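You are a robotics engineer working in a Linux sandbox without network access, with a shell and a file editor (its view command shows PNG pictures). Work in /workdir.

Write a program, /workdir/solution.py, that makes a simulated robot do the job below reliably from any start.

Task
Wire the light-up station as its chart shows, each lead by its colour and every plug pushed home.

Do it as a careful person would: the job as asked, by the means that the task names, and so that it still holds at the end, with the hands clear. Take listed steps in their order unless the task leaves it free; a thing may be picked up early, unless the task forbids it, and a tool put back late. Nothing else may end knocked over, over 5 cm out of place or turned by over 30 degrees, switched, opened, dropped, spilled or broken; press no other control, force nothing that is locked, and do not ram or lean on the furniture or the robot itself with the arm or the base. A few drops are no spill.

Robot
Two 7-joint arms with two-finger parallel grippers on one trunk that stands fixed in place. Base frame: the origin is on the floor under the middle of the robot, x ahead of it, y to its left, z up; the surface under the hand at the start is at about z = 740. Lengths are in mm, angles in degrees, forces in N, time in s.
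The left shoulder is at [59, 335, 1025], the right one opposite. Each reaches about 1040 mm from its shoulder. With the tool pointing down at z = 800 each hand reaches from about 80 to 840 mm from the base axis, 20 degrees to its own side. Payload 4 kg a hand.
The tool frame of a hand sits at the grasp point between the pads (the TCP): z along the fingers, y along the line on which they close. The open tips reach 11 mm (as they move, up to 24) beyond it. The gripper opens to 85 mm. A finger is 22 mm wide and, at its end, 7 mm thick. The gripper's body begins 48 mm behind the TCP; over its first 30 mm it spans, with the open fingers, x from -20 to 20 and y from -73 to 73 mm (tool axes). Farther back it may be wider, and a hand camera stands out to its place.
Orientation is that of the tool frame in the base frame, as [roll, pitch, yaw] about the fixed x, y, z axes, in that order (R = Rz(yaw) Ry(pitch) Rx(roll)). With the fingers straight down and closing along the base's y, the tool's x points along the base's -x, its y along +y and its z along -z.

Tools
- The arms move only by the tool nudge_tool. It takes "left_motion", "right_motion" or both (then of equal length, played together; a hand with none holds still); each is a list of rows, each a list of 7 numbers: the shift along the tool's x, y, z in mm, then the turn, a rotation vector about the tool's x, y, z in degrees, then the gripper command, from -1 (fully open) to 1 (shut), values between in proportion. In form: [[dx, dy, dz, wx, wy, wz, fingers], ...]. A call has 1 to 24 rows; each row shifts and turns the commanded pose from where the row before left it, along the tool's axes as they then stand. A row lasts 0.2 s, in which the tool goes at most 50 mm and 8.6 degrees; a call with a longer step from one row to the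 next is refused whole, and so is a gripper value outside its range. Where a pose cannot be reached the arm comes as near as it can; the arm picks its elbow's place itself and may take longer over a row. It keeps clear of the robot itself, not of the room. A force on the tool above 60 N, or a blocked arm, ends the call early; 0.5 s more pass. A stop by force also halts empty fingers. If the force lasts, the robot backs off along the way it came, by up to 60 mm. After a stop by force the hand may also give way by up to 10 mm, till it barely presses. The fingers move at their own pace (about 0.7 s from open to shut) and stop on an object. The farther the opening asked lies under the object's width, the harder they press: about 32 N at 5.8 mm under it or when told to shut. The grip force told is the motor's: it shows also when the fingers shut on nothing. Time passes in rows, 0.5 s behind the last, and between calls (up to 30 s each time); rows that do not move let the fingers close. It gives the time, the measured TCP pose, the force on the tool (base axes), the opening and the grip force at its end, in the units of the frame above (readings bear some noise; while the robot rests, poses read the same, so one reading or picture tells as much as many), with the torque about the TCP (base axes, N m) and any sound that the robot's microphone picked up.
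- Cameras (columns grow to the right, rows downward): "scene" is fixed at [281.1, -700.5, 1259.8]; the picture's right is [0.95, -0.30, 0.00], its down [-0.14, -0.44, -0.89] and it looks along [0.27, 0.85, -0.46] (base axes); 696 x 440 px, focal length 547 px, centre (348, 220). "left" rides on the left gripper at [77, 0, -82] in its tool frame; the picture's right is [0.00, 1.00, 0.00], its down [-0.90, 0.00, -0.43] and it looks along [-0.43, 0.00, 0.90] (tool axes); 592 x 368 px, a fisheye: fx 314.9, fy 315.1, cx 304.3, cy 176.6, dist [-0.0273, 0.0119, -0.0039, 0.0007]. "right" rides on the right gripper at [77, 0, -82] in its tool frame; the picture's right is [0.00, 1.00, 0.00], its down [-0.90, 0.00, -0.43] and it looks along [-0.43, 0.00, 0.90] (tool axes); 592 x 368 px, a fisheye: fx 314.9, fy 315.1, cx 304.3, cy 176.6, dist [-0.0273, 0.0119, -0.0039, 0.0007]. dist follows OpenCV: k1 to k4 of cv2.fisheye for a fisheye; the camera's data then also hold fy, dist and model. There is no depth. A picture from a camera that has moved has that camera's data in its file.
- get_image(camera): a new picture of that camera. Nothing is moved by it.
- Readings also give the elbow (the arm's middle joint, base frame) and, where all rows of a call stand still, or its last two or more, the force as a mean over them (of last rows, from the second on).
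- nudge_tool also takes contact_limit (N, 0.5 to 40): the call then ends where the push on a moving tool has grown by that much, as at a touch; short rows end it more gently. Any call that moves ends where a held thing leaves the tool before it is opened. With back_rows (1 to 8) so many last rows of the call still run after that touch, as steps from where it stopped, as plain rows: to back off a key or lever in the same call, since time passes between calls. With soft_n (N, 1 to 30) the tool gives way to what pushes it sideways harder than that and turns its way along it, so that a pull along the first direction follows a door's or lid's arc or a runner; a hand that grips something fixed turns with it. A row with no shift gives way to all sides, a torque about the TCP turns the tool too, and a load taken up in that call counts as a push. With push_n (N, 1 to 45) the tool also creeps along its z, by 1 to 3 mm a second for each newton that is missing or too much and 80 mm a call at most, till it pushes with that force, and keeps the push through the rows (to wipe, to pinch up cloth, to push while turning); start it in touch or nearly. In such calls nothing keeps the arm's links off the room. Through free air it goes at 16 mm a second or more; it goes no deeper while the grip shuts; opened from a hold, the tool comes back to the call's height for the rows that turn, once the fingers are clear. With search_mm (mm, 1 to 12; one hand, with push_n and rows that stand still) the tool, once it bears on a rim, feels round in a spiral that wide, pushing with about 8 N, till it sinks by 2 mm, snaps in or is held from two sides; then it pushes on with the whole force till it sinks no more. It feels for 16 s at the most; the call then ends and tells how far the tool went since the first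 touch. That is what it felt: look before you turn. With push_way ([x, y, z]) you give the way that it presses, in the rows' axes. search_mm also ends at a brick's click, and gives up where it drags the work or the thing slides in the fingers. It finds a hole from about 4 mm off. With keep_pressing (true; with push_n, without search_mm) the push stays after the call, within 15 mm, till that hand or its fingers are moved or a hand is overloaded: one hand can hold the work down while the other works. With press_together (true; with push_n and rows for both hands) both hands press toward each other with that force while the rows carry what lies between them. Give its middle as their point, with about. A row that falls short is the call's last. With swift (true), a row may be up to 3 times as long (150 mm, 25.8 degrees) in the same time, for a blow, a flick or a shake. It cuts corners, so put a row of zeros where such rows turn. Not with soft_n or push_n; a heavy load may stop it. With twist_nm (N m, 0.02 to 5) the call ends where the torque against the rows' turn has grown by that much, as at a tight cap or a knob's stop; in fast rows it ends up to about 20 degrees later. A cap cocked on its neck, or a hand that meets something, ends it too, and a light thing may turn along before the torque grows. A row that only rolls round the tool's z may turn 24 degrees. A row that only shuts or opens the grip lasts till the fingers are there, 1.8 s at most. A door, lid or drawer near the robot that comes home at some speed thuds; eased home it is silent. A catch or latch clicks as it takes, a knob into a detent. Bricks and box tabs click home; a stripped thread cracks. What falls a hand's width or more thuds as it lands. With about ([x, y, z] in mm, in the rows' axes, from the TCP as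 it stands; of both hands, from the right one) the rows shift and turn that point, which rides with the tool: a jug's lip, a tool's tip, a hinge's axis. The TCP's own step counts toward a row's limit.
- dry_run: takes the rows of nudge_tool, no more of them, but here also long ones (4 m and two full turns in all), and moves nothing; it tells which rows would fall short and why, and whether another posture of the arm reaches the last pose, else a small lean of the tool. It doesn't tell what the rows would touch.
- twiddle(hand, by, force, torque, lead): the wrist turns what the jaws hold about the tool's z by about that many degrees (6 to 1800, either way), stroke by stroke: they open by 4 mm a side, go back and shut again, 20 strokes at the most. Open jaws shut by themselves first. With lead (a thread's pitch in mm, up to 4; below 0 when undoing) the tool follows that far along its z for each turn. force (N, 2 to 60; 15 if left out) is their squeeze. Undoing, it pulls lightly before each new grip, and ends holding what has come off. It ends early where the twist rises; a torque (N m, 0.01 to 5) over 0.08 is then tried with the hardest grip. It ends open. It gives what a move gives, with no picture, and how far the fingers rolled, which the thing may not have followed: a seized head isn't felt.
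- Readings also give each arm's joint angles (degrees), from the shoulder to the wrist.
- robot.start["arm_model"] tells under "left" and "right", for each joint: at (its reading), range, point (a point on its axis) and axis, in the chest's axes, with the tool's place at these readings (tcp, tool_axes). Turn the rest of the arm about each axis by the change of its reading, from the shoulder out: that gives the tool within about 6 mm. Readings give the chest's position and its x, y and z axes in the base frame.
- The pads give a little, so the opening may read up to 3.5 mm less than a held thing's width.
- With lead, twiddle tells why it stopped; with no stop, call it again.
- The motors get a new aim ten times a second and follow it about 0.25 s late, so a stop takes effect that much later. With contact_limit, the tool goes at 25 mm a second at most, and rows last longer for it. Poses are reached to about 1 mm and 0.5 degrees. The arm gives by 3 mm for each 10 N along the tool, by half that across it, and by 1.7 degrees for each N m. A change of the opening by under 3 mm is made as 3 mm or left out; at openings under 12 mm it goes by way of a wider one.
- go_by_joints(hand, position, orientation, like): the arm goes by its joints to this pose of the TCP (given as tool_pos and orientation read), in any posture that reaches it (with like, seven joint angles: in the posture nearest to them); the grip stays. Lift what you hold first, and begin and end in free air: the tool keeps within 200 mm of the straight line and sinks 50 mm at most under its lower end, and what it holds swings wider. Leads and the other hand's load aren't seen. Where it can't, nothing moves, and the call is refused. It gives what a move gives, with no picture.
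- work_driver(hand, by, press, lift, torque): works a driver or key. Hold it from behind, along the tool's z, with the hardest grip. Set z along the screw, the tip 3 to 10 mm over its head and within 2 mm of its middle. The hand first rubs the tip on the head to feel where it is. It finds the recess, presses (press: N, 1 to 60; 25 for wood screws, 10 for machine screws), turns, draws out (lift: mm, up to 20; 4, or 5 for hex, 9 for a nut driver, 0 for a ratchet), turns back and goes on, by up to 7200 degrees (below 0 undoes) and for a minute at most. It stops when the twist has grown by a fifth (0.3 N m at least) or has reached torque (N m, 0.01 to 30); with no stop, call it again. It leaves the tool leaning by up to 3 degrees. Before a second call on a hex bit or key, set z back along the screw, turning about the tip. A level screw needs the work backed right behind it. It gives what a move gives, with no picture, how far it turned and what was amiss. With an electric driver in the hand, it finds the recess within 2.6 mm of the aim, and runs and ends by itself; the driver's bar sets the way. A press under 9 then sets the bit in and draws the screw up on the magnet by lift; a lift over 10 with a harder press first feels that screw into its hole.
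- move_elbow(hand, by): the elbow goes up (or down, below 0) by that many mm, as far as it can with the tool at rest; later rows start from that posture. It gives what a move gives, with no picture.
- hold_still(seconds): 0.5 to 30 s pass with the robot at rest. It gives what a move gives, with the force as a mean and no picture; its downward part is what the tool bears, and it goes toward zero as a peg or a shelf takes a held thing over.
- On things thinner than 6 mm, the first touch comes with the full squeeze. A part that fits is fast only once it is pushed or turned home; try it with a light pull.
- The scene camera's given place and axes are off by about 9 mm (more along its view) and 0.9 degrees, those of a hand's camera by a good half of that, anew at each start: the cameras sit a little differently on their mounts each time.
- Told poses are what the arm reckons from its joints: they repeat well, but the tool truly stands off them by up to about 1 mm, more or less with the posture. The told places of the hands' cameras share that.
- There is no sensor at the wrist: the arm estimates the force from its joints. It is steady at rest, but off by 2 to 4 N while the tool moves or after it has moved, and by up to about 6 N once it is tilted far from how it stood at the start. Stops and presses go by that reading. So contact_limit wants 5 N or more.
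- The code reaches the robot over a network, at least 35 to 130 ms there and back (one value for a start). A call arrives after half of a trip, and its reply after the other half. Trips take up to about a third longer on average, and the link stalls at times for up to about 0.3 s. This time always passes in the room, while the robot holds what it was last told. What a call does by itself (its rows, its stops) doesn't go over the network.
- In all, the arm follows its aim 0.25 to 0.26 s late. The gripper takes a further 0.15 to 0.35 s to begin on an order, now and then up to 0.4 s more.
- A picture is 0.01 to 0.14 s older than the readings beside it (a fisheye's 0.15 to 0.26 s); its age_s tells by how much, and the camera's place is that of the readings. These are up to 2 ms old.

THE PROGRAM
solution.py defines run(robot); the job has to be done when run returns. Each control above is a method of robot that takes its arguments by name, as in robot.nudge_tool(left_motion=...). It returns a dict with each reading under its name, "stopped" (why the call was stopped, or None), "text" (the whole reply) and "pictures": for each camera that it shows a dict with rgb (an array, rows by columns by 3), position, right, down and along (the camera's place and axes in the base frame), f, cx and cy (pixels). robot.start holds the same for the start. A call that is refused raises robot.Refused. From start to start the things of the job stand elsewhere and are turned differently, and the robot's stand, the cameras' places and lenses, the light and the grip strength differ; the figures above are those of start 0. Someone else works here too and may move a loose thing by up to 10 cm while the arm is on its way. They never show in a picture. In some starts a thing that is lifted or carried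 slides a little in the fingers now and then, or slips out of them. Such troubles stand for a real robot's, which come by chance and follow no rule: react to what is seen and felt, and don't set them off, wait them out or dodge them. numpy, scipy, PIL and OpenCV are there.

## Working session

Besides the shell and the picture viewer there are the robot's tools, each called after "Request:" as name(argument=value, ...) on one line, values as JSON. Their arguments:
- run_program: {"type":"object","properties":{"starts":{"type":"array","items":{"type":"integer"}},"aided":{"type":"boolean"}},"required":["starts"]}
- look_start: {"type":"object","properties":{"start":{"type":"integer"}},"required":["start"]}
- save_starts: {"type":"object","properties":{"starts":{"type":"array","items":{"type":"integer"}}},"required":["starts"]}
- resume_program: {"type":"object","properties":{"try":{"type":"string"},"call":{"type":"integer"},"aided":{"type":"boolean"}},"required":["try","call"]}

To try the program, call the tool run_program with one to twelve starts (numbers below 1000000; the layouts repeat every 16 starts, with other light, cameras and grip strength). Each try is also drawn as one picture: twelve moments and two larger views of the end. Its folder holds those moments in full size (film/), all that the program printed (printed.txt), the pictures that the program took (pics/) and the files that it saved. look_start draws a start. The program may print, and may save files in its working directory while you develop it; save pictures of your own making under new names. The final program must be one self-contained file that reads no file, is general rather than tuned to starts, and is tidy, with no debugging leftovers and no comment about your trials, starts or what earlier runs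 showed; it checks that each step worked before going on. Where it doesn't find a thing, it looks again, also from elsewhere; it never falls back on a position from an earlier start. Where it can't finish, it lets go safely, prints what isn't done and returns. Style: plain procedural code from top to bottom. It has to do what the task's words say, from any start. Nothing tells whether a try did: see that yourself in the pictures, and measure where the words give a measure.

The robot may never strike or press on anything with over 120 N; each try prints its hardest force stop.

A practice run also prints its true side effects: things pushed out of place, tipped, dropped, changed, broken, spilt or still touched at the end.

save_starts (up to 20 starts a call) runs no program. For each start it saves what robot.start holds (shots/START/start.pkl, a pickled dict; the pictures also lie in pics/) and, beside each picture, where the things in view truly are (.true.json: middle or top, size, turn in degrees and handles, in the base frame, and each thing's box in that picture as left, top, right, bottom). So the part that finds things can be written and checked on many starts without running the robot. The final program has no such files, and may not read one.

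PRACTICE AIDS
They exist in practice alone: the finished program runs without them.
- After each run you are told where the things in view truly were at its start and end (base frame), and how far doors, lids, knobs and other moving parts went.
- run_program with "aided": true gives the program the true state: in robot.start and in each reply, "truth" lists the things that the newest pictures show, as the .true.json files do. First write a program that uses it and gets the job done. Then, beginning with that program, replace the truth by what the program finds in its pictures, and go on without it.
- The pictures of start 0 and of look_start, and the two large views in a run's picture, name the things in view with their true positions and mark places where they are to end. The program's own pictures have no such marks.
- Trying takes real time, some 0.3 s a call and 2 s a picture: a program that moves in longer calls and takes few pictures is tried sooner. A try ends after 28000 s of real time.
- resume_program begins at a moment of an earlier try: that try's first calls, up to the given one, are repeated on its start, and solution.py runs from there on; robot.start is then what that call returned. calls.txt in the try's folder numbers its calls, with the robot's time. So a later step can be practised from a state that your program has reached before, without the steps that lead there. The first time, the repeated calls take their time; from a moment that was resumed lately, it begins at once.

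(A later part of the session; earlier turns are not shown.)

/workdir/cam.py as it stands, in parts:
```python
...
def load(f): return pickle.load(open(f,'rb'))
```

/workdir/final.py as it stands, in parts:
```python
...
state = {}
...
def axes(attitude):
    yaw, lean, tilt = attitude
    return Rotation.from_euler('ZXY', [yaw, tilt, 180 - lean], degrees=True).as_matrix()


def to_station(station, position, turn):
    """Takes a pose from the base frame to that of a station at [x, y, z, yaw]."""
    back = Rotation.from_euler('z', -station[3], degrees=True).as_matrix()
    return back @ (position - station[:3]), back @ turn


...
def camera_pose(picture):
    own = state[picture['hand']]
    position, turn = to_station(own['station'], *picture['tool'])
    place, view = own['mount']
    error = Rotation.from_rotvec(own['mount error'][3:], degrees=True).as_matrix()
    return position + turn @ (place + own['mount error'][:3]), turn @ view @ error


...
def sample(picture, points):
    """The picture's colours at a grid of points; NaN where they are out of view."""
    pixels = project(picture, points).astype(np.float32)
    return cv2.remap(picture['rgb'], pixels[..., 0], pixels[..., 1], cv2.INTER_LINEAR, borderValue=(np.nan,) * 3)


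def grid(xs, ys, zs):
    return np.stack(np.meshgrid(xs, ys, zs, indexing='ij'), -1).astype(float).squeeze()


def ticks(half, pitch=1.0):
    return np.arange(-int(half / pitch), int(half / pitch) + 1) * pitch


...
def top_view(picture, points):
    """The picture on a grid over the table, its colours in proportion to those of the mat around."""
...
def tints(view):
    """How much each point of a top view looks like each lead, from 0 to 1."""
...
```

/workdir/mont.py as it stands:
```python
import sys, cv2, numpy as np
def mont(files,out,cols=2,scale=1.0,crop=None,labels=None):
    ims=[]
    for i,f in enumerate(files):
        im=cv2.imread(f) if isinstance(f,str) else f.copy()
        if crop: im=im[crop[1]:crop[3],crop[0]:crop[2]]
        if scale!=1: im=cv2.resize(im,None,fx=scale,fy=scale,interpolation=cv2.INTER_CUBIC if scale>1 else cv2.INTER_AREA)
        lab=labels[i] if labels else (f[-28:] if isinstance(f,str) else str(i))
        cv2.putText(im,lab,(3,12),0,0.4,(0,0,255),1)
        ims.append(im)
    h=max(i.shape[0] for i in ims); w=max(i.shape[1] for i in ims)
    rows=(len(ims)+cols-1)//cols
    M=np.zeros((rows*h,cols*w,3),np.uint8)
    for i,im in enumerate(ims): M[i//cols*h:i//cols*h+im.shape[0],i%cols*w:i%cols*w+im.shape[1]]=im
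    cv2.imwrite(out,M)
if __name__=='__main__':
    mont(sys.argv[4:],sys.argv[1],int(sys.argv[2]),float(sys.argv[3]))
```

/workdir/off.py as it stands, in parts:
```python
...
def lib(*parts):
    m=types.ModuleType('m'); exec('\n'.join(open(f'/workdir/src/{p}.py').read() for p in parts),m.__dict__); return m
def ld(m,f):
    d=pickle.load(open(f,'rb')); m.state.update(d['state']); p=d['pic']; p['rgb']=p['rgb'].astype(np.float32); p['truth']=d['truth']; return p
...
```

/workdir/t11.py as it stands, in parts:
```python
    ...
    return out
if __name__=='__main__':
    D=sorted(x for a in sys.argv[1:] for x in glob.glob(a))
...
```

```bash
cd /workdir && cat t18.py; cat src/x_held.py; cat src/x_lay.py; cat src/dev.py; cat mk.sh; cat ed.py; ls runs | tail -40
```

```text
from off import *
import json,re
from scipy.spatial.transform import Rotation
m=lib('a_head','b_see')
def prof(p,h):
    pos,turn=m.to_station(m.state[p['hand']]['station'],*p['tool'])
    xs=-np.arange(26,60,.5)
    P=pos+turn@h['shoulder']+m.grid(xs,m.ticks(25,.5),0)
    v=m.top_view(p,P); t=m.tints(v)[h['colour']]
    w=t[:,30:-30].sum(1)*.5
    return -xs,w,np.nan_to_num(m.sample(p,P))[::-1,20:-20,::-1].astype(np.uint8),t[::-1,20:-20]
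R=[]
for f in sorted(x for a in sys.argv[1:] for x in glob.glob(f'runs/{a}/p*_held_*')):
    p=ld(m,f); h=m.state['now']; c=p['tool'][0]
    T=min([t for t in p['truth'] if t['name']==h['colour']+' plug'],key=lambda t:np.linalg.norm(t['centre']-c))
    R.append((h['colour'],int(h['square'][1]),T['tilt']-90,*prof(p,h)))
ld(m,sorted(glob.glob('runs/047_start700010/p*_held_right.pkl'))[0]); h=m.state['now']
for r,tilt in (('045',17),('046',22),('042',23),('043',46)):
    f=glob.glob(f'runs/{r}_start700010/pics/*_right.json')[0]; c=json.load(open(f)); p=dict(c); p['rgb']=cv2.imread(f[:-4]+'png')[...,::-1].astype(np.float32).copy()
    place,view=m.state['right']['mount']; V=np.column_stack([c['right'],c['down'],c['along']]); T=V@view.T
    p['hand']='right'; p['tool']=(np.array(c['position'])-T@place,T)
    R.append(('blue',0,tilt,*prof(p,h)))
R.sort(key=lambda r:r[:3])
pickle.dump([r[:5] for r in R],open('v/prof.pkl','wb'))
W=np.full((5*190,1500,3),255,np.uint8)
for c,l,t,x,w,im,tt in R:
    i=list(m.PLUGS).index(c); j=min(abs(l)//10,2)
    pts=np.stack([j*500+(x-26)*14,i*190+185-np.clip(w,0,13)*14],-1).astype(np.int32)
    cv2.polylines(W,[pts],False,(0,0,255) if t>8 else (0,160,255) if t>2 else (0,0,0),1,cv2.LINE_AA)
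    cv2.putText(W,f'{c} lean {l}',(j*500+300,i*190+20),0,.5,(255,0,0),1)
    for k in (30,35,40,45,50): cv2.putText(W,str(k),(j*500+(k-26)*14-8,i*190+185),0,.35,(255,0,0),1)
cv2.imwrite('v/a.png',W)


_probe = probe
def probe(robot, hold, y, z):
    if (y, z) == (0, 0) and not hold.get('looked'):
        hold['looked'] = True
        hand, tip = hold['hand'], PLUGS[hold['colour']][2]
        held(robot, hold)
        move(robot, {hand: seated(hold, [-tip - 4, 0, 0])})
        f0 = force(hand)
        ok = move(robot, {hand: seated(hold, [-tip + 5, 0, 0])}, step=1.2, contact_limit=7)
        LOG('! gentle', hold['socket'], hand, ok, round(pose(hand)[0][0] - seated(hold, [-tip, 0, 0])[0][0], 1), force(hand) - f0)
    return _probe(robot, hold, y, z)
def held(robot, hold):
    state['now'] = hold
    shoot(robot, hold['hand'])
    c = base_pose(hold['hand'])[0]
    T = [t for t in DEV.get('truth') or [] if t['name'] == hold['colour'] + ' plug']
    T = min(T, key=lambda t: np.linalg.norm(t['centre'] - c)) if T else None
    LOG('! held', hold['colour'], hold['square'], T and (np.array(T['centre']) - c, T.get('tilt'), T.get('yaw')))


import glob
def tell(robot, hand, what):
    robot.hold_still(seconds=0.5); r = robot.get_image(camera=hand)
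    print(what, pose(hand)[0], force(hand), [(t['centre'], t.get('yaw'), t.get('tilt'), t.get('foot_top_z')) for t in r.get('truth', []) if t['name'] == 'blue plug'])
def run(robot):
    robot = Spy(robot)
    d = pickle.load(open(sorted(glob.glob('/workdir/runs/047_start700010/p*_held_right.pkl'))[0], 'rb')); state.update(d['state']); state['reply'] = robot._r.start
    for hand in SIDES: state[hand]['aim'] = pose(hand)
    hold = state['right']['hold']
    P = grid(np.arange(-330, 0), ticks(330), 6); state['map'] = {c: np.zeros(P.shape[:2], np.float32) for c in CHART}, P
    _let = let_go
    def lg(robot, hold):
        tell(robot, hold['hand'], 'before let go'); _let(robot, hold)
    globals()['let_go'] = lg
    put_back(robot, hold, [])
    move(robot, {'right': ([-150, -130, 200], [0, 0, 0])})
    tell(robot, 'right', 'after')


# ======== development hooks
import pickle, copy, sys
np.set_printoptions(precision=1, suppress=True, linewidth=160)
DEV = {'n': 0}
_run, _shoot = run, shoot
def LOG(*a):
    with open('log.txt', 'a') as f: print(*a, file=f)
class Spy:
    def __init__(self, r): self._r = r
    def __getattr__(self, k):
        f = getattr(self._r, k)
        if k == 'go_by_joints': LOG('! joints', *[state['reply'][h + '_joint angles'] for h in SIDES])
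        if k not in ('nudge_tool', 'get_image'): return f
        def g(**kw):
            r = f(**kw)
            if k == 'get_image': DEV['truth'] = r.get('truth')
            else:
                fr = sys._getframe(); names = []
                while fr and len(names) < 6: names.append(fr.f_code.co_name); fr = fr.f_back
                who = [n for n in names[1:] if n not in ('send', 'move', 'grip')][0]
                ex = [l[:150] for l in r['text'].splitlines() if l.startswith('heard') or 'reach' in l or 'short' in l or 'clear' in l]
                state['reply'] = r
                LOG(f"  {r['time_s']:.0f} {who}", *[f"{h[0]} {pose(h)[0]} {(pose(h)[1]+180)%360-180} F{np.array(r[h+'_wrist_force'])} o{r[h+'_opening']} J{np.round(r[h+'_joint angles']).astype(int).tolist()}" for h in SIDES if h + '_motion' in kw], (r['stopped'] or '')[:70], *ex)
            return r
        return g
def shoot(robot, hand):
    p = _shoot(robot, hand); DEV['n'] += 1
    who = sys._getframe(1).f_code.co_name
    if who.startswith('<'): who = sys._getframe(2).f_code.co_name
    q = dict(p); q['rgb'] = p['rgb'].astype(np.uint8)
    pickle.dump(dict(pic=q, truth=DEV.get('truth'), state={k: v for k, v in state.items() if k not in ('reply', 'map')}), open(f"p{DEV['n']:03d}_{who}_{hand}.pkl", 'wb'))
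    LOG(f"  pic {DEV['n']} {who} {hand}")
    return p
def run(robot):
    _run(Spy(robot))
def _fmt(v):
    if isinstance(v, dict) and 'hand' in v: return f"<{v['hand'][0]} {v['colour']} {v['socket']} {v['attitude']}>"
    if isinstance(v, dict) and 'place' in v: return f"({v['colour']} {v['place'][:2]} {v.get('yaw')} {v.get('score', 0):.2f})"
    if isinstance(v, (list, tuple)): return '[' + ' '.join(map(_fmt, v)) + ']'
    if isinstance(v, dict): return '*'
    return str(v)
def _trace(name, nargs):
    f = globals()[name]
    def g(*a, **k):
        LOG('>', name, *[_fmt(x) for x in a if not isinstance(x, Spy)][:nargs])
        r = f(*a, **k)
        LOG('<', name, _fmt(r))
        if name == 'calibrate': LOG('= station', a[1], state[a[1]]['station'], state[a[1]]['mount error'])
        return r
    globals()[name] = g
for _n, _k in dict(calibrate=1, survey=3, choose_order=0, take=1, shift=2, rake=1, recheck=1, put_back=1, wire=1, plug_in=1, draw_back=1, straddle=3, probe=0, press=0).items(): _trace(_n, _k)
cd /workdir; cat src/a_head.py src/b_see.py src/c_do.py > final.py; cat final.py src/dev.py > solution.py; python3 -c "import solution"
import re
def sub(f,a,b):
    s=open(f'/workdir/src/{f}.py').read(); assert s.count(a)==1,(s.count(a),a); open(f'/workdir/src/{f}.py','w').write(s.replace(a,b))
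def fn(f,name,new):
    s=open(f'/workdir/src/{f}.py').read(); a=s.index(f'def {name}('); m=re.search(r'\n\n\n(?=\S)',s[a:]); b=a+m.start() if m else len(s.rstrip('\n'))
    open(f'/workdir/src/{f}.py','w').write(s[:a]+new.strip('\n')+s[b:])
034_start640015
035_start160012
036_start160012
037_start160012
038_start12
038_start15
038_start17
038_start28
038_start3
038_start31
039_start700000
039_start700001
039_start700002
039_start700003
039_start700004
039_start700005
039_start700012
039_start700015
040_start700006
040_start700007
040_start700008
040_start700009
040_start700010
040_start700011
040_start700013
040_start700014
041_start700010
042_start700010
043_start700010
044_start700010
045_start700010
046_start700010
047_start12
047_start160012
047_start700008
047_start700010
047_start700014
047_start700015
048_start700010
049_start700010
```

```bash
cd /workdir && sed -n 75,128p src/c_do.py; cat off.py; ls runs/04[1-9]*/pics | head -60; cat peek.py
```

```text
    """From the shoulder to the wrist, with the hand at that pose."""
    shoulder = to_station(state[hand]['station'], np.array([59, 335 * SIDES[hand], 1025]), np.eye(3))[0]
    return np.linalg.norm(position - 309.5 * axes(attitude)[:, 2] - shoulder)


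def seated(hold, offset=(0, 0, 0), rocking=(0, 0, 0)):
    """The hand's pose with its plug home, shifted by the offset and rocked about the socket's mouth."""
    attitude = hold['square'] + rocking
    return socket_place(hold['socket']) + offset - axes(attitude) @ hold['shoulder'], attitude


def plan_hold(plug, hands, socket=None):
    """The easiest grip on the plug from which the arm also reaches the socket.

    A hold has the hand's pose for gripping, its attitude square to the socket, and the
    place of the plug's shoulder in the hand's axes.  A keyed plug stays as level as it lay.
    """
    options = []
    for hand, flip, lean in itertools.product(hands, (0, 1), (0, 10, 20, 30)):
        turned = 180 * flip * SIDES[hand]
        tilt = -tilt_needed(plug) * np.sign(heading(plug['yaw'] + turned)[1])
        attitude = np.array([plug['yaw'] + turned, -lean if flip else lean, tilt])
        if not -20 <= attitude[0] * SIDES[hand] <= 275 or (lean > 20 and not flip):
            continue
        tip = plug['place'] - 3 * heading(plug['yaw'])
        tip[2] = 4.5 + 11 * np.sin(np.radians(lean))
        position = tip - FINGERTIP * axes(attitude)[:, 2]
        shoulder = axes(attitude).T @ (plug['place'] + HALF_BODY * heading(plug['yaw']) - position) * [1, 0, 1]
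        square = np.array([turned, attitude[1], np.clip(tilt, -6, 6) if plug['colour'] in KEYED else 0])
        hold = {'hand': hand, 'colour': plug['colour'], 'socket': socket,
                'position': position, 'attitude': attitude, 'square': square, 'shoulder': shoulder}
        length = stretch(hand, position, attitude)
        if socket:
            length = max(length, stretch(hand, *seated(hold)) + 8)
        options.append((lean + 15 * flip + 5 * max(0, length - 715) + 0.01 * length, hold))
    return min(options, key=lambda option: option[0])[1] if options else None


def trouble(plug, place, plugs, order, margin):
    """By how many mm the plug, lying there, is too near to other plugs or to the loops made before its turn."""
    loops = [colour for colour in CHART if not open_sockets(colour)] + list(order[:order.index(plug['colour'])])
    clearances = [loop_clearance(colour, place) for colour in loops] + [finger_clearance(plug, place, plugs)]
    return sum(np.clip(margin - clearance, 0, 40) for clearance in clearances)


def clear_spot(plug, plugs, order):
    """The best place to put the plug, minding where that drags its other end; and what is gained by it."""
    tint, points = state['map']
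    cords = sum(tint[colour] for colour in CHART if colour != plug['colour'])
    places = points[::5, ::5] * [1, 1, 0] + UP * plug['place'][2]
    way = np.linalg.norm((places - plug['place']) * [1.5, 1, 0], axis=-1)
    cost = way + way ** 2 / 100
    passed = np.cumsum(cv2.blur(cords, (45, 1)), 0)[::5, ::5]
    cost += 50 * abs(passed - passed[np.argmin(abs(places[:, 0, 0] - plug['place'][0]))])
import pickle,glob,sys,time,types
import numpy as np,cv2
from mont import mont
def lib(*parts):
    m=types.ModuleType('m'); exec('\n'.join(open(f'/workdir/src/{p}.py').read() for p in parts),m.__dict__); return m
def ld(m,f):
    d=pickle.load(open(f,'rb')); m.state.update(d['state']); p=d['pic']; p['rgb']=p['rgb'].astype(np.float32); p['truth']=d['truth']; return p
BGR={'red':(0,0,255),'black':(255,255,255),'blue':(255,80,0),'yellow':(0,255,255),'green':(0,255,0)}
def topview(m,pics,pts):
    a,b=(np.nan_to_num(m.sample(p,pts)) for p in pics); s=(pts[...,1]>0)[...,None]
    return np.where(s,a,b)[::-1,::-1,::-1].astype(np.uint8).copy()
def maskview(t): return np.clip(sum(t[c][...,None]*np.array(BGR[c]) for c in t),0,255)[::-1,::-1].astype(np.uint8).copy()
def mark(im,pts,plugs,m):
    for p in plugs:
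        f=lambda q:(int(pts[0,-1,1]-q[1]),int(pts[-1,0,0]-q[0]))
        cv2.arrowedLine(im,f(p['place']),f(p['place']+24*m.heading(p['yaw'])),(255,0,255),1); cv2.putText(im,f"{p['score']:.2f}",f(p['place']+[9,10,0]),0,.35,(255,255,255),1)
runs/041_start700010/pics:
107_right.json
107_right.png
108_left.json
108_left.png

runs/042_start700010/pics:
116_right.json
116_right.png
117_left.json
117_left.png

runs/043_start700010/pics:
120_right.json
120_right.png
121_left.json
121_left.png

runs/044_start700010/pics:
161_right.json
161_right.png
162_left.json
162_left.png

runs/045_start700010/pics:
112_right.json
112_right.png
113_left.json
113_left.png

runs/046_start700010/pics:
114_right.json
114_right.png
115_left.json
115_left.png

runs/047_start12/pics:
000_left.json
000_left.png
000_right.json
000_right.png
000_scene.json
000_scene.png
005_left.json
005_left.png
008_left.json
008_left.png
012_left.json
012_left.png
015_left.json
015_left.png
019_left.json
019_left.png
022_left.json
022_left.png
026_left.json
026_left.png
029_left.json
029_left.png
036_right.json
def run(robot):
    s = robot.start
    print({k: s[k] for k in s if k.startswith('right_') and 'elbow' not in k}, s.get('stopped'))
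    print([l for l in s['text'].splitlines() if 'heard' in l])
    robot.hold_still(seconds=0.5)
    r = robot.get_image(camera='right')
    print([t for t in r.get('truth', []) if 'blue' in str(t)])
    robot.get_image(camera='left')
```

```bash
cd /workdir && python3 - <<'E'
import cv2,glob,numpy as np
ims=[]
for r in ('044','045','046','043'):
    f=glob.glob(f'runs/{r}_start700010/pics/*_right.png')[0]
    im=cv2.imread(f)[90:330,215:395]
    im=cv2.resize(im,None,fx=2,fy=2,interpolation=cv2.INTER_CUBIC); cv2.putText(im,r,(5,20),0,.7,(0,0,255),2); ims.append(im)
cv2.imwrite('v/a.png',np.hstack(ims))
E
```

```text
(no output)
```

View /workdir/v/a.png

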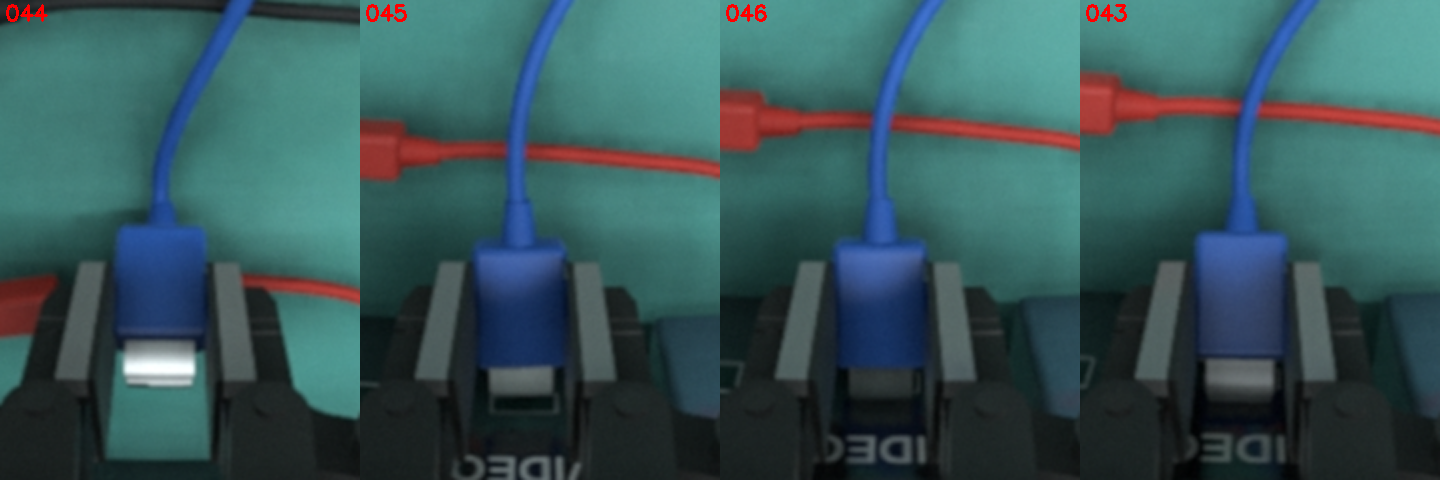

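```bash
cd /workdir && ls runs/047_start700010/*held* && python3 - <<'E'
import cv2,glob,numpy as np,pickle
ims=[]
def add(im,t):
    im=cv2.resize(im[130:310,245:365],None,fx=3,fy=3,interpolation=cv2.INTER_CUBIC); cv2.putText(im,t,(5,20),0,.7,(0,0,255),2)
    for r in range(140,310,10): cv2.line(im,(0,(r-130)*3),(12,(r-130)*3),(255,255,255),1); cv2.putText(im,str(r),(14,(r-130)*3+4),0,.35,(255,255,255),1)
    ims.append(im)
d=pickle.load(open(sorted(glob.glob('runs/047_start700010/p*_held_right.pkl'))[0],'rb'))
print(d['state']['now']['colour'],d['state']['now']['square'],[t for t in d['truth'] if t['name']=='blue plug'])
add(d['pic']['rgb'][...,::-1].copy(),'047')
for r in ('041','045','046'):
    f=glob.glob(f'runs/{r}_start700010/pics/*_right.png')[0]
    add(cv2.imread(f),r)
cv2.imwrite('v/a.png',np.hstack(ims))
E
cat runs/041_start700010/printed.txt | cut -c1-900
```

```text
runs/047_start700010/p023_held_right.pkl
runs/047_start700010/p024_held_left.pkl
runs/047_start700010/p029_held_left.pkl
runs/047_start700010/p030_held_right.pkl
runs/047_start700010/p035_held_right.pkl
runs/047_start700010/p036_held_left.pkl
runs/047_start700010/p041_held_left.pkl
runs/047_start700010/p042_held_right.pkl
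runs/047_start700010/p047_held_right.pkl
runs/047_start700010/p048_held_left.pkl
blue [0. 0. 0.] [{'name': 'blue plug', 'centre': [525.0, 99.0, 835.0], 'size': [20.0, 11.0, 46.0], 'yaw': -30.0, 'tilt': 90, 'foot_top_z': [829.0, 840.0]}, {'name': 'blue plug', 'centre': [670.0, -180.0, 775.0], 'size': [20.0, 11.0, 46.0], 'yaw': -90.0, 'tilt': 90, 'foot_top_z': [770.0, 781.0]}]
{'right_tool_pos': [584.5, -293.2, 813.0], 'right_orientation': [179.9, 0.0, 87.8], 'right_wrist_force': [-1.0, -0.6, -1.8], 'right_wrist_torque': [0.03, -0.09, -0.11], 'right_opening': 20.1, 'right_finger_force': 42.1, 'right_joint angles': [1.3, 43.7, -4.3, 87.7, 4.0, 48.7, 80.7]} None
[]
[{'name': 'blue lead', 'centre': [594.0, -95.0, 781.0], 'corners': [[585.0, -274.0, 791.0], [585.0, -274.0, 791.0], [601.0, 85.0, 790.0], [601.0, 85.0, 790.0]], 'top_z': 791.0}, {'name': 'blue plug', 'centre': [602.0, 106.0, 790.0], 'size': [20.0, 11.0, 46.0], 'yaw': -2.0, 'tilt': 90, 'foot_top_z': [785.0, 796.0]}, {'name': 'blue plug', 'centre': [584.0, -295.0, 791.0], 'size': [20.0, 11.0, 46.0], 'yaw': 178.0, 'tilt': 90, 'foot_top_z': [785.0, 796.0]}]
```

View /workdir/v/a.png

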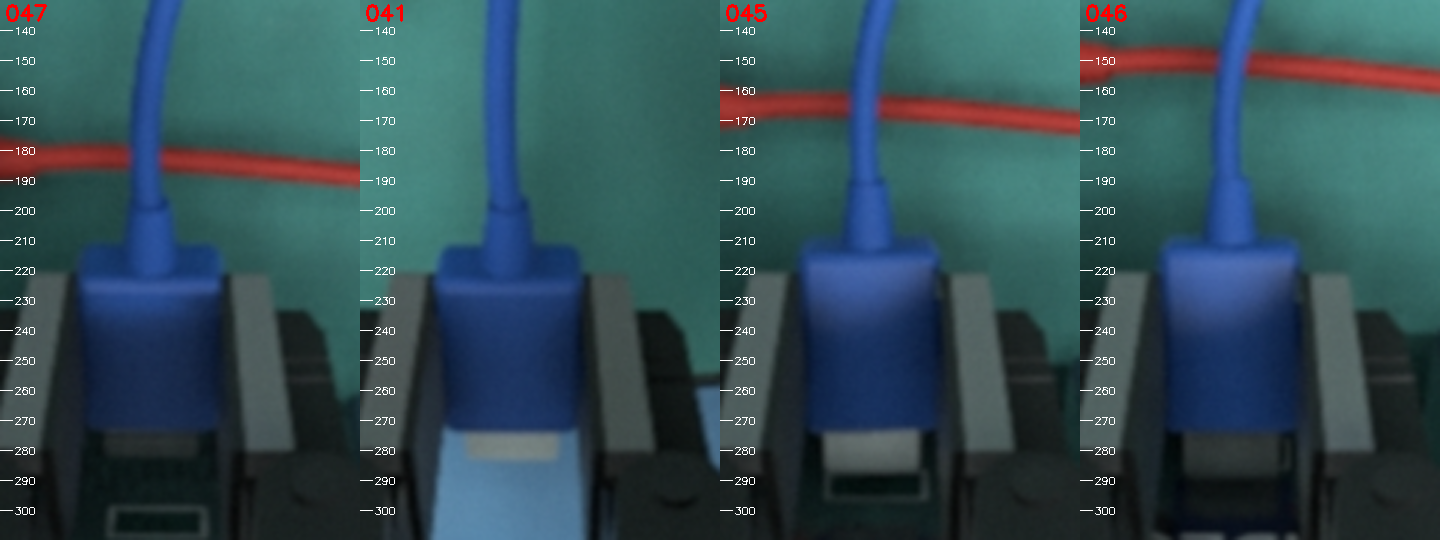

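```bash
cd /workdir && ls runs/*/log.txt | wc -l && python3 - <<'E'
import glob,re,collections
R=collections.defaultdict(list)
for f in sorted(glob.glob('runs/*/log.txt')):
    n=int(f.split('/')[1][:3])
    if n<20 or n>=47: continue
    cur=None
    for l in open(f):
        if l.startswith('> plug_in'):
            cur=[f.split('/')[1],l.split()[3],l.strip()[10:],[]]
        elif cur and l.startswith('< probe'):
            try: cur[3].append(round(float(l.split()[2]),1))
            except: pass
        elif cur and l.startswith('< press'): cur[3].append('P'+l.split()[2][0])
        elif cur and l.startswith('  ') and 'snap' in l and ' probe ' in l: cur[3].append('s')
        elif cur and l.startswith('< plug_in'):
            R[cur[1]].append((cur[0],cur[2],cur[3],l.split()[2])); cur=None
for c in R:
    print(c,len(R[c]))
    first=[r for r in R[c] if r[2] and r[2][-1]=='PT' and sum(isinstance(x,float) for x in r[2])==1]
    print('  first-probe ok',len(first),'snap in probe',sum('s' in r[2] for r in first),'depths w/o snap',sorted([x for r in first if 's' not in r[2] for x in r[2] if isinstance(x,float)]))
    for r in R[c]:
        if r not in first: print('   ',r)
E
```

```text
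98
blue 113
  first-probe ok 91 snap in probe 24 depths w/o snap [3.2, 3.7, 4.0, 4.2, 4.5, 4.6, 4.7, 5.0, 5.0, 5.2, 5.5, 5.6, 5.6, 5.9, 6.2, 6.2, 6.3, 6.3, 6.3, 6.3, 6.4, 6.4, 6.4, 6.4, 6.4, 6.5, 6.6, 6.6, 6.7, 6.7, 6.7, 6.8, 6.8, 7.0, 7.0, 7.0, 7.0, 7.1, 7.1, 7.3, 7.4, 7.4, 7.4, 7.5, 7.5, 7.5, 7.6, 7.7, 7.8, 7.8, 7.9, 7.9, 8.0, 8.1, 8.2, 8.3, 8.4, 8.4, 8.5, 8.5, 8.9, 8.9, 9.1, 9.3, 9.6, 9.6, 10.0]
    ('023_start5', '<r blue generator VIDEO [-92.   0.   0.]>', [], 'False')
    ('023_start6', '<r blue generator VIDEO [-80.   0.   0.]>', [], 'False')
    ('023_start6', '<l blue jig VIDEO [104.  10.  -0.]>', [], 'False')
    ('024_start18', '<l blue jig VIDEO [88.  0. -0.]>', [3.8, 'PF', 7.9, 'PF'], 'False')
    ('026_start15', '<r blue generator VIDEO [-88.   0.   0.]>', [1.7, 5.1, 'PT'], 'True')
    ('027_start10', '<r blue generator VIDEO [-92.   0.   0.]>', [], 'False')
    ('027_start10', '<l blue jig VIDEO [88. 20. -0.]>', [], 'False')
    ('027_start13', '<l blue jig VIDEO [88. 10. -0.]>', [], 'False')
    ('027_start15', '<l blue jig VIDEO [92. 20. -0.]>', [], 'False')
    ('027_start8', '<r blue generator VIDEO [-88.   0.   0.]>', [], 'False')
    ('028_start17', '<r blue generator VIDEO [-88.   0.   0.]>', [16.2, 'PF'], 'False')
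    ('028_start17', '<l blue jig VIDEO [88. 10. -0.]>', [16.6, 'PF'], 'False')
    ('028_start34', '<l blue jig VIDEO [88.  0. -0.]>', [15.9, 'PF'], 'False')
    ('028_start34', '<l blue jig VIDEO [156.   0.  -0.]>', [2.7, 2.4, 6.8, 'PT'], 'True')
    ('029_start17', '<r blue generator VIDEO [-92.   0.   0.]>', [16.4, 'PF'], 'False')
    ('029_start3', '<l blue jig VIDEO [92. 10. -0.]>', [16.8, 'PF'], 'False')
    ('029_start3', '<r blue jig VIDEO [-16.   0.   0.]>', [16.4, 'PF'], 'False')
    ('038_start12', '<r blue generator VIDEO [-88.   0.   0.]>', [], 'False')
    ('038_start12', '<l blue jig VIDEO [84. 10. -0.]>', [10.1, 'PF', 10.0, 'PF'], 'False')
    ('038_start17', '<l blue jig VIDEO [88. 10. -0.]>', [], 'False')
    ('038_start17', '<l blue jig VIDEO [92. 10. -0.]>', [], 'False')
    ('038_start3', '<l blue jig VIDEO [92. 10. -0.]>', [], 'False')
red 103
  first-probe ok 86 snap in probe 44 depths w/o snap [6.7, 6.8, 6.8, 6.9, 7.1, 7.1, 7.2, 7.2, 7.2, 7.3, 7.4, 7.5, 7.6, 7.6, 7.6, 8.0, 8.0, 8.1, 8.1, 8.2, 8.2, 8.2, 8.2, 8.4, 8.4, 8.6, 8.6, 8.8, 8.8, 9.1, 9.1, 9.1, 9.2, 9.3, 9.4, 9.5, 9.7, 10.0, 10.4, 10.9, 11.0, 11.1]
    ('023_start9', '<l red supply LED [56.  0. -0.]>', [], 'False')
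    ('024_start15', '<r red jig LAMP [-92.   0.   0.]>', [-52.8, -44.6, -31.1, -23.7, -15.9, -12.8, -9.8, -8.6, -6.1, -2.9, -1.5, 1.8, 'PF'], 'False')
    ('024_start15', '<r red jig LAMP [16.  0. -0.]>', [-43.3, -37.6, -19.4, -13.1, 3.0, 'PF', -15.9, -12.4, -10.5, -8.6, -1.8, 2.6, 3.5, 'PF'], 'False')
    ('024_start15', '<r red jig LAMP [12.  0. -0.]>', [-16.1, -13.7, -12.0, -5.9, -4.2, 0.2, 0.8, 2.0, 1.9, 2.0, 2.0, 2.0, 'PF'], 'False')
    ('024_start15', '<r red jig LAMP [ 8.  0. -0.]>', [-69.7, -36.1, -23.8, 1.5, 1.4, 1.5, 1.4, 1.5, 1.5, 1.4, 1.5, 1.5, 'PF'], 'False')
    ('027_start0', '<r red jig LAMP [-92.   10.    0.9]>', [], 'False')
    ('027_start10', '<l red supply LED [84.   0.  -1.3]>', [], 'False')
    ('027_start12', '<r red jig LAMP [-112.   10.    0.]>', [], 'False')
    ('027_start15', '<l red supply LED [88.   0.  -2.8]>', [], 'False')
    ('027_start2', '<r red jig LAMP [-104.   20.    0.]>', [8.6, 'PF', 8.5, 'PF'], 'False')
    ('028_start15', '<l red supply LED [88.   0.  -2.8]>', [16.5, 'PF'], 'False')
    ('028_start15', '<r red jig LAMP [-92.    0.    4.1]>', [16.2, 'PF'], 'False')
    ('029_start1', '<l red supply LED [88.   0.  -2.2]>', [16.3, 'PF'], 'False')
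    ('029_start9', '<l red supply LED [88.  0. -6.]>', [16.7, 'PF'], 'False')
    ('038_start15', '<l red supply LED [104.    0.   -2.9]>', [], 'False')
    ('038_start28', '<l red supply LED [96.   0.  -2.6]>', [], 'False')
    ('038_start28', '<r red jig LAMP [-112.   10.    0.]>', [], 'False')
black 104
  first-probe ok 85 snap in probe 42 depths w/o snap [6.1, 6.5, 6.7, 6.8, 6.9, 6.9, 6.9, 7.1, 7.2, 7.2, 7.3, 7.4, 7.4, 7.5, 7.5, 7.6, 7.6, 7.7, 7.9, 7.9, 8.0, 8.0, 8.0, 8.1, 8.1, 8.1, 8.2, 8.3, 8.4, 8.6, 8.6, 8.7, 8.9, 9.0, 9.0, 9.1, 9.3, 9.7, 10.2, 10.3, 10.6, 11.3, 12.1]
    ('023_start7', '<l black supply 3V [92.  0. -0.]>', [], 'False')
    ('024_start15', '<r black jig LOGIC [-100.    0.    0.]>', [-84.4, -55.4, -51.0, -43.6, -41.4, -38.8, -36.2, -33.9, -32.0, -30.1, -27.2, -26.3, 'PF'], 'False')
    ('026_start15', '<r black jig LOGIC [-100.    0.    0.]>', [0.7, 16.0, 'PF'], 'False')
    ('026_start15', '<l black jig LOGIC [-16.   0.   0.]>', [16.3, 'PF'], 'False')
    ('027_start0', '<l black supply 3V [72.  0. -0.]>', [], 'False')
    ('027_start8', '<r black jig LOGIC [-84.  10.   0.]>', [], 'False')
    ('028_start6', '<r black jig LOGIC [-88.  10.   0.]>', [16.4, 'PF'], 'False')
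    ('029_start1', '<l black supply 3V [88.  0. -0.]>', [16.5, 'PF'], 'False')
    ('029_start1', '<r black jig LOGIC [-92.  10.   0.]>', [16.6, 'PF'], 'False')
    ('029_start1', '<l black supply 3V [-8.  0.  0.]>', [16.6, 'PF'], 'False')
    ('029_start3', '<l black supply 3V [88.  0. -0.]>', [16.1, 'PF'], 'False')
    ('029_start3', '<r black jig LOGIC [-92.  10.   0.]>', [17.0, 'PF'], 'False')
    ('029_start5', '<l black supply 3V [92.  0. -0.]>', [16.5, 'PF'], 'False')
    ('029_start5', '<l black supply 3V [ 8.  0. -0.]>', [16.6, 'PF'], 'False')
    ('029_start7', '<l black supply 3V [92.  0. -0.]>', [16.7, 'PF'], 'False')
    ('029_start7', '<l black supply 3V [-4.  0.  0.]>', [16.7, 'PF'], 'False')
    ('029_start9', '<r black jig LOGIC [-92.  10.   0.]>', [16.3, 'PF'], 'False')
    ('038_start15', '<l black supply 3V [76.  0. -0.]>', [], 'False')
    ('038_start28', '<r black jig LOGIC [-96.   10.    1.9]>', [], 'False')
yellow 101
  first-probe ok 87 snap in probe 41 depths w/o snap [3.1, 4.5, 8.7, 9.1, 9.5, 9.7, 9.8, 9.9, 10.2, 10.4, 10.6, 10.7, 10.7, 10.9, 11.0, 11.0, 11.2, 11.2, 11.3, 11.3, 11.4, 11.5, 11.5, 11.6, 11.6, 11.7, 11.8, 11.9, 11.9, 12.0, 12.0, 12.0, 12.1, 12.2, 12.2, 12.4, 12.5, 12.5, 12.6, 12.6, 12.7, 12.9, 13.1, 13.4, 13.8, 14.1]
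    ('023_start11', '<l yellow jig DATA [92.  0. -0.]>', [6.0, 'PF', 6.2, 'PF', 6.5, 'PF', 6.6, 'PF', 7.0, 'PF', 7.4, 'PF', 7.7, 'PF', 8.1, 'PF', 8.1, 'PF', 8.7, 'PF', 9.1, 'PF', 9.1, 'PF'], 'False')
    ('023_start3', '<r yellow generator DATA [-88.   0.   0.]>', [], 'False')
    ('023_start3', '<r yellow generator DATA [-12.   0.   0.]>', [], 'False')
    ('024_start15', '<l yellow jig DATA [92. 10. -0.]>', [-3.4, -4.4, -4.1, -4.4, -3.8, 4.2, 'PT'], 'True')
    ('027_start13', '<l yellow jig DATA [92.  0. -0.]>', [], 'False')
    ('028_start10', '<r yellow generator DATA [-88.   0.   0.]>', [20.5, 'PF'], 'False')
    ('028_start10', '<l yellow jig DATA [88. 20. -0.]>', [21.5, 'PF'], 'False')
    ('028_start15', '<r yellow generator DATA [-88.   0.   0.]>', [-1.7, 8.6, 'PT'], 'True')
    ('028_start34', '<l yellow jig DATA [88.  0. -0.]>', [20.1, 'PF'], 'False')
    ('029_start17', '<r yellow generator DATA [-92.   0.   0.]>', [20.5, 'PF'], 'False')
    ('029_start17', '<r yellow generator DATA [-4.  0.  0.]>', [20.5, 'PF'], 'False')
    ('029_start7', '<l yellow jig DATA [88.  0. -0.]>', [20.4, 'PF'], 'False')
    ('029_start7', '<r yellow jig DATA [ 4.  0. -0.]>', [20.3, 'PF'], 'False')
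    ('029_start9', '<r yellow generator DATA [-88.   0.   0.]>', [20.4, 'PF'], 'False')
green 94
  first-probe ok 88 snap in probe 60 depths w/o snap [6.2, 10.1, 10.3, 10.8, 10.9, 11.4, 11.4, 11.5, 11.7, 12.0, 12.0, 12.0, 12.1, 12.2, 12.3, 12.6, 12.7, 13.1, 13.3, 13.3, 13.9, 14.1, 14.3, 14.6, 15.3, 15.3, 15.8, 15.9]
    ('026_start15', '<r green generator SYNC [-92.   0.   0.]>', [2.9, 's', 16.2, 'PT'], 'True')
    ('028_start17', '<r green generator SYNC [-92.   0.   0.]>', [1.3, 's', 13.9, 'PT'], 'True')
    ('029_start17', '<r green generator SYNC [-92.   0.   0.]>', [21.3, 'PF'], 'False')
    ('029_start5', '<r green generator SYNC [-92.   0.   0.]>', [21.7, 'PF'], 'False')
    ('029_start5', '<l green jig SYNC [88.  0. -0.]>', [21.7, 'PF'], 'False')
    ('029_start9', '<r green generator SYNC [-92.   0.   0.]>', [21.4, 'PF'], 'False')
```

```bash
cd /workdir && cat > t19.py <<'E'
from off import *
import json
m=lib('a_head','b_see')
def strip(p,h,dz=0):
    pos,turn=m.to_station(m.state[p['hand']]['station'],*p['tool'])
    xs=np.arange(20,56,.25)
    R=turn@m.axes(h['square']).T
    P=pos+turn@h['shoulder']+m.grid(-xs,m.ticks(25,.25),dz)@R.T
    v=m.top_view(p,P); t=m.tints(v)[h['colour']]
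    return xs,t[:,48:-48].sum(1)*.25,np.nan_to_num(m.sample(p,P))[::-1,52:-52,::-1].astype(np.uint8)
def data(pats):
    R=[]
    for f in sorted(x for a in pats for x in glob.glob(f'runs/{a}/p*_held_*')):
        p=ld(m,f); h=m.state['now']; c=p['tool'][0]
        if h['colour'] not in m.KEYED: continue
        T=min([t for t in p['truth'] if t['name']==h['colour']+' plug'],key=lambda t:np.linalg.norm(t['centre']-c))
        yield f[5:],p,h,T['tilt']-90
    ld(m,sorted(glob.glob('runs/047_start700010/p*_held_right.pkl'))[0]); h=m.state['now']
    for r,tilt in (('041',0),('045',17),('046',22),('042',23),('043',46),('044',66)):
        f=glob.glob(f'runs/{r}_start700010/pics/*_right.json')[0]; c=json.load(open(f)); p=dict(c); p['rgb']=cv2.imread(f[:-4]+'png')[...,::-1].astype(np.float32).copy()
        place,view=m.state['right']['mount']; V=np.column_stack([c['right'],c['down'],c['along']]); T=V@view.T
        p['hand']='right'; p['tool']=(np.array(c['position'])-T@place,T)
        yield r,p,h,tilt
if __name__=='__main__':
    ims=[]
    for f,p,h,t in data(sys.argv[1:]):
        xs,w,im=strip(p,h)
        im=cv2.resize(im,None,fx=1.5,fy=1.5,interpolation=cv2.INTER_CUBIC).copy()
        cv2.polylines(im,[np.stack([np.clip(w,0,14)*10,(len(xs)-1-np.arange(len(xs)))*1.5],-1).astype(np.int32)],False,(255,255,255),1,cv2.LINE_AA)
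        cv2.putText(im,f"l{int(h['square'][1])} t{t}",(60,14),0,.45,(0,0,255),1); ims.append(im)
    while len(ims)%10: ims.append(ims[0]*0)
    cv2.imwrite('v/a.png',np.vstack([np.hstack(ims[i:i+10]) for i in range(0,len(ims),10)]))
E
python3 t19.py '047*'
```

```text
(no output)
```

View /workdir/v/a.png

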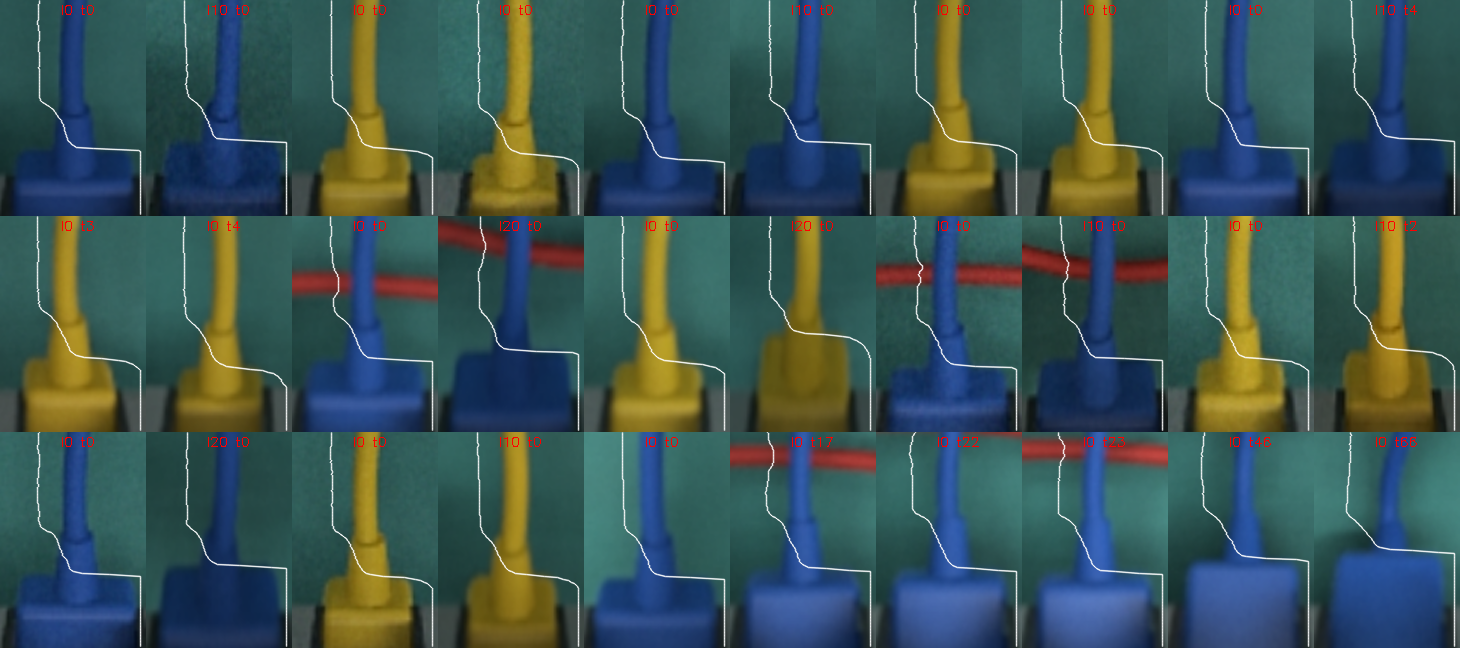

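```bash
cd /workdir && cat > t20.py <<'E'
from t19 import *
R=[]
for f,p,h,t in data(sys.argv[1:]):
    xs,w,im=strip(p,h)
    cord=np.percentile(w[xs>42],30)
    b=xs[w>10][-1]
    e=xs[(xs>b)&(w<cord+1)][0]
    area=np.clip(w-cord-.7,0,1)[xs>b].sum()*.25
    pos,turn=m.to_station(m.state[p['hand']]['station'],*p['tool']); Rr=turn@m.axes(h['square']).T
    eye=Rr.T@(m.camera_pose(p)[0]-pos-turn@h['shoulder'])
    R.append((int(h['square'][1]),t,h['colour'],round(cord,2),b,e,e-b,round(area,2),eye.round(0),f[:28]))
for r in sorted(R,key=lambda r:r[:3]): print(*r)
E
python3 t20.py '047*'
```

```text
0 0 blue 3.86 30.75 38.25 7.5 6.93 [-91.   1. 103.] 047_start12/p042_held_right.
0 0 blue 3.83 29.0 36.5 7.5 7.15 [-89.   3. 109.] 047_start160012/p042_held_ri
0 0 blue 3.77 31.25 38.5 7.25 6.72 [-93.  -6. 100.] 047_start700008/p032_held_ri
0 0 blue 3.91 31.75 39.0 7.25 6.7 [-99.   3. 107.] 047_start700010/p023_held_ri
0 0 blue 3.92 30.5 38.0 7.5 6.88 [-97.  -1. 104.] 047_start700014/p029_held_ri
0 0 blue 3.8 32.0 39.25 7.25 6.93 [-91.   1. 104.] 047_start700015/p038_held_ri
0 0 blue 3.86 31.5 38.75 7.25 6.62 [-99.   3. 107.] 041
0 0 yellow 3.94 30.75 38.0 7.25 6.82 [-91.   1. 103.] 047_start12/p048_held_right.
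0 0 yellow 4.04 29.75 37.0 7.25 6.64 [-95.   2. 104.] 047_start12/p049_held_left.p
0 0 yellow 3.94 31.75 39.25 7.5 6.87 [-89.   3. 108.] 047_start160012/p048_held_ri
0 0 yellow 3.9 31.5 38.75 7.25 6.63 [-95.   2. 104.] 047_start160012/p049_held_le
0 0 yellow 3.85 31.25 38.25 7.0 6.56 [-99.   3. 107.] 047_start700010/p035_held_ri
0 0 yellow 3.81 31.75 39.0 7.25 6.66 [-97.  -1. 104.] 047_start700014/p047_held_ri
0 0 yellow 3.95 31.5 38.75 7.25 6.72 [-91.   1. 103.] 047_start700015/p053_held_ri
0 3 yellow 3.77 32.0 39.5 7.5 7.02 [-93.  -6.  99.] 047_start700008/p047_held_ri
0 4 yellow 3.8 30.25 37.75 7.5 6.98 [-100.    3.  110.] 047_start700008/p048_held_le
0 17 blue 3.75 32.75 41.5 8.75 8.07 [-99.   3. 107.] 045
0 22 blue 3.58 32.75 41.75 9.0 8.64 [-99.   3. 107.] 046
0 23 blue 3.67 32.25 41.25 9.0 8.42 [-99.   3. 107.] 042
0 46 blue 3.4 34.5 42.25 7.75 7.18 [-99.   3. 107.] 043
0 66 blue 3.39 35.75 40.75 5.0 4.34 [-99.   3. 107.] 044
10 0 blue 3.91 32.25 39.0 6.75 6.11 [-112.    2.   91.] 047_start12/p043_held_left.p
10 0 blue 3.98 32.0 38.25 6.25 5.63 [-112.    2.   91.] 047_start160012/p043_held_le
10 0 blue 3.98 32.0 38.25 6.25 5.74 [-113.    1.   85.] 047_start700014/p030_held_le
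10 0 yellow 4.01 31.75 38.25 6.5 5.81 [-110.    1.   95.] 047_start700015/p054_held_le
10 2 yellow 4.01 33.25 39.5 6.25 5.55 [-113.   -3.   84.] 047_start700014/p048_held_le
10 4 blue 3.84 32.5 39.5 7.0 6.48 [-118.    3.   96.] 047_start700008/p033_held_le
20 0 blue 4.15 33.0 38.5 5.5 4.49 [-126.    2.   81.] 047_start700010/p024_held_le
20 0 blue 4.09 33.25 39.0 5.75 4.87 [-125.    1.   80.] 047_start700015/p039_held_le
20 0 yellow 4.0 35.75 40.75 5.0 4.22 [-126.    2.   81.] 047_start700010/p036_held_le
```

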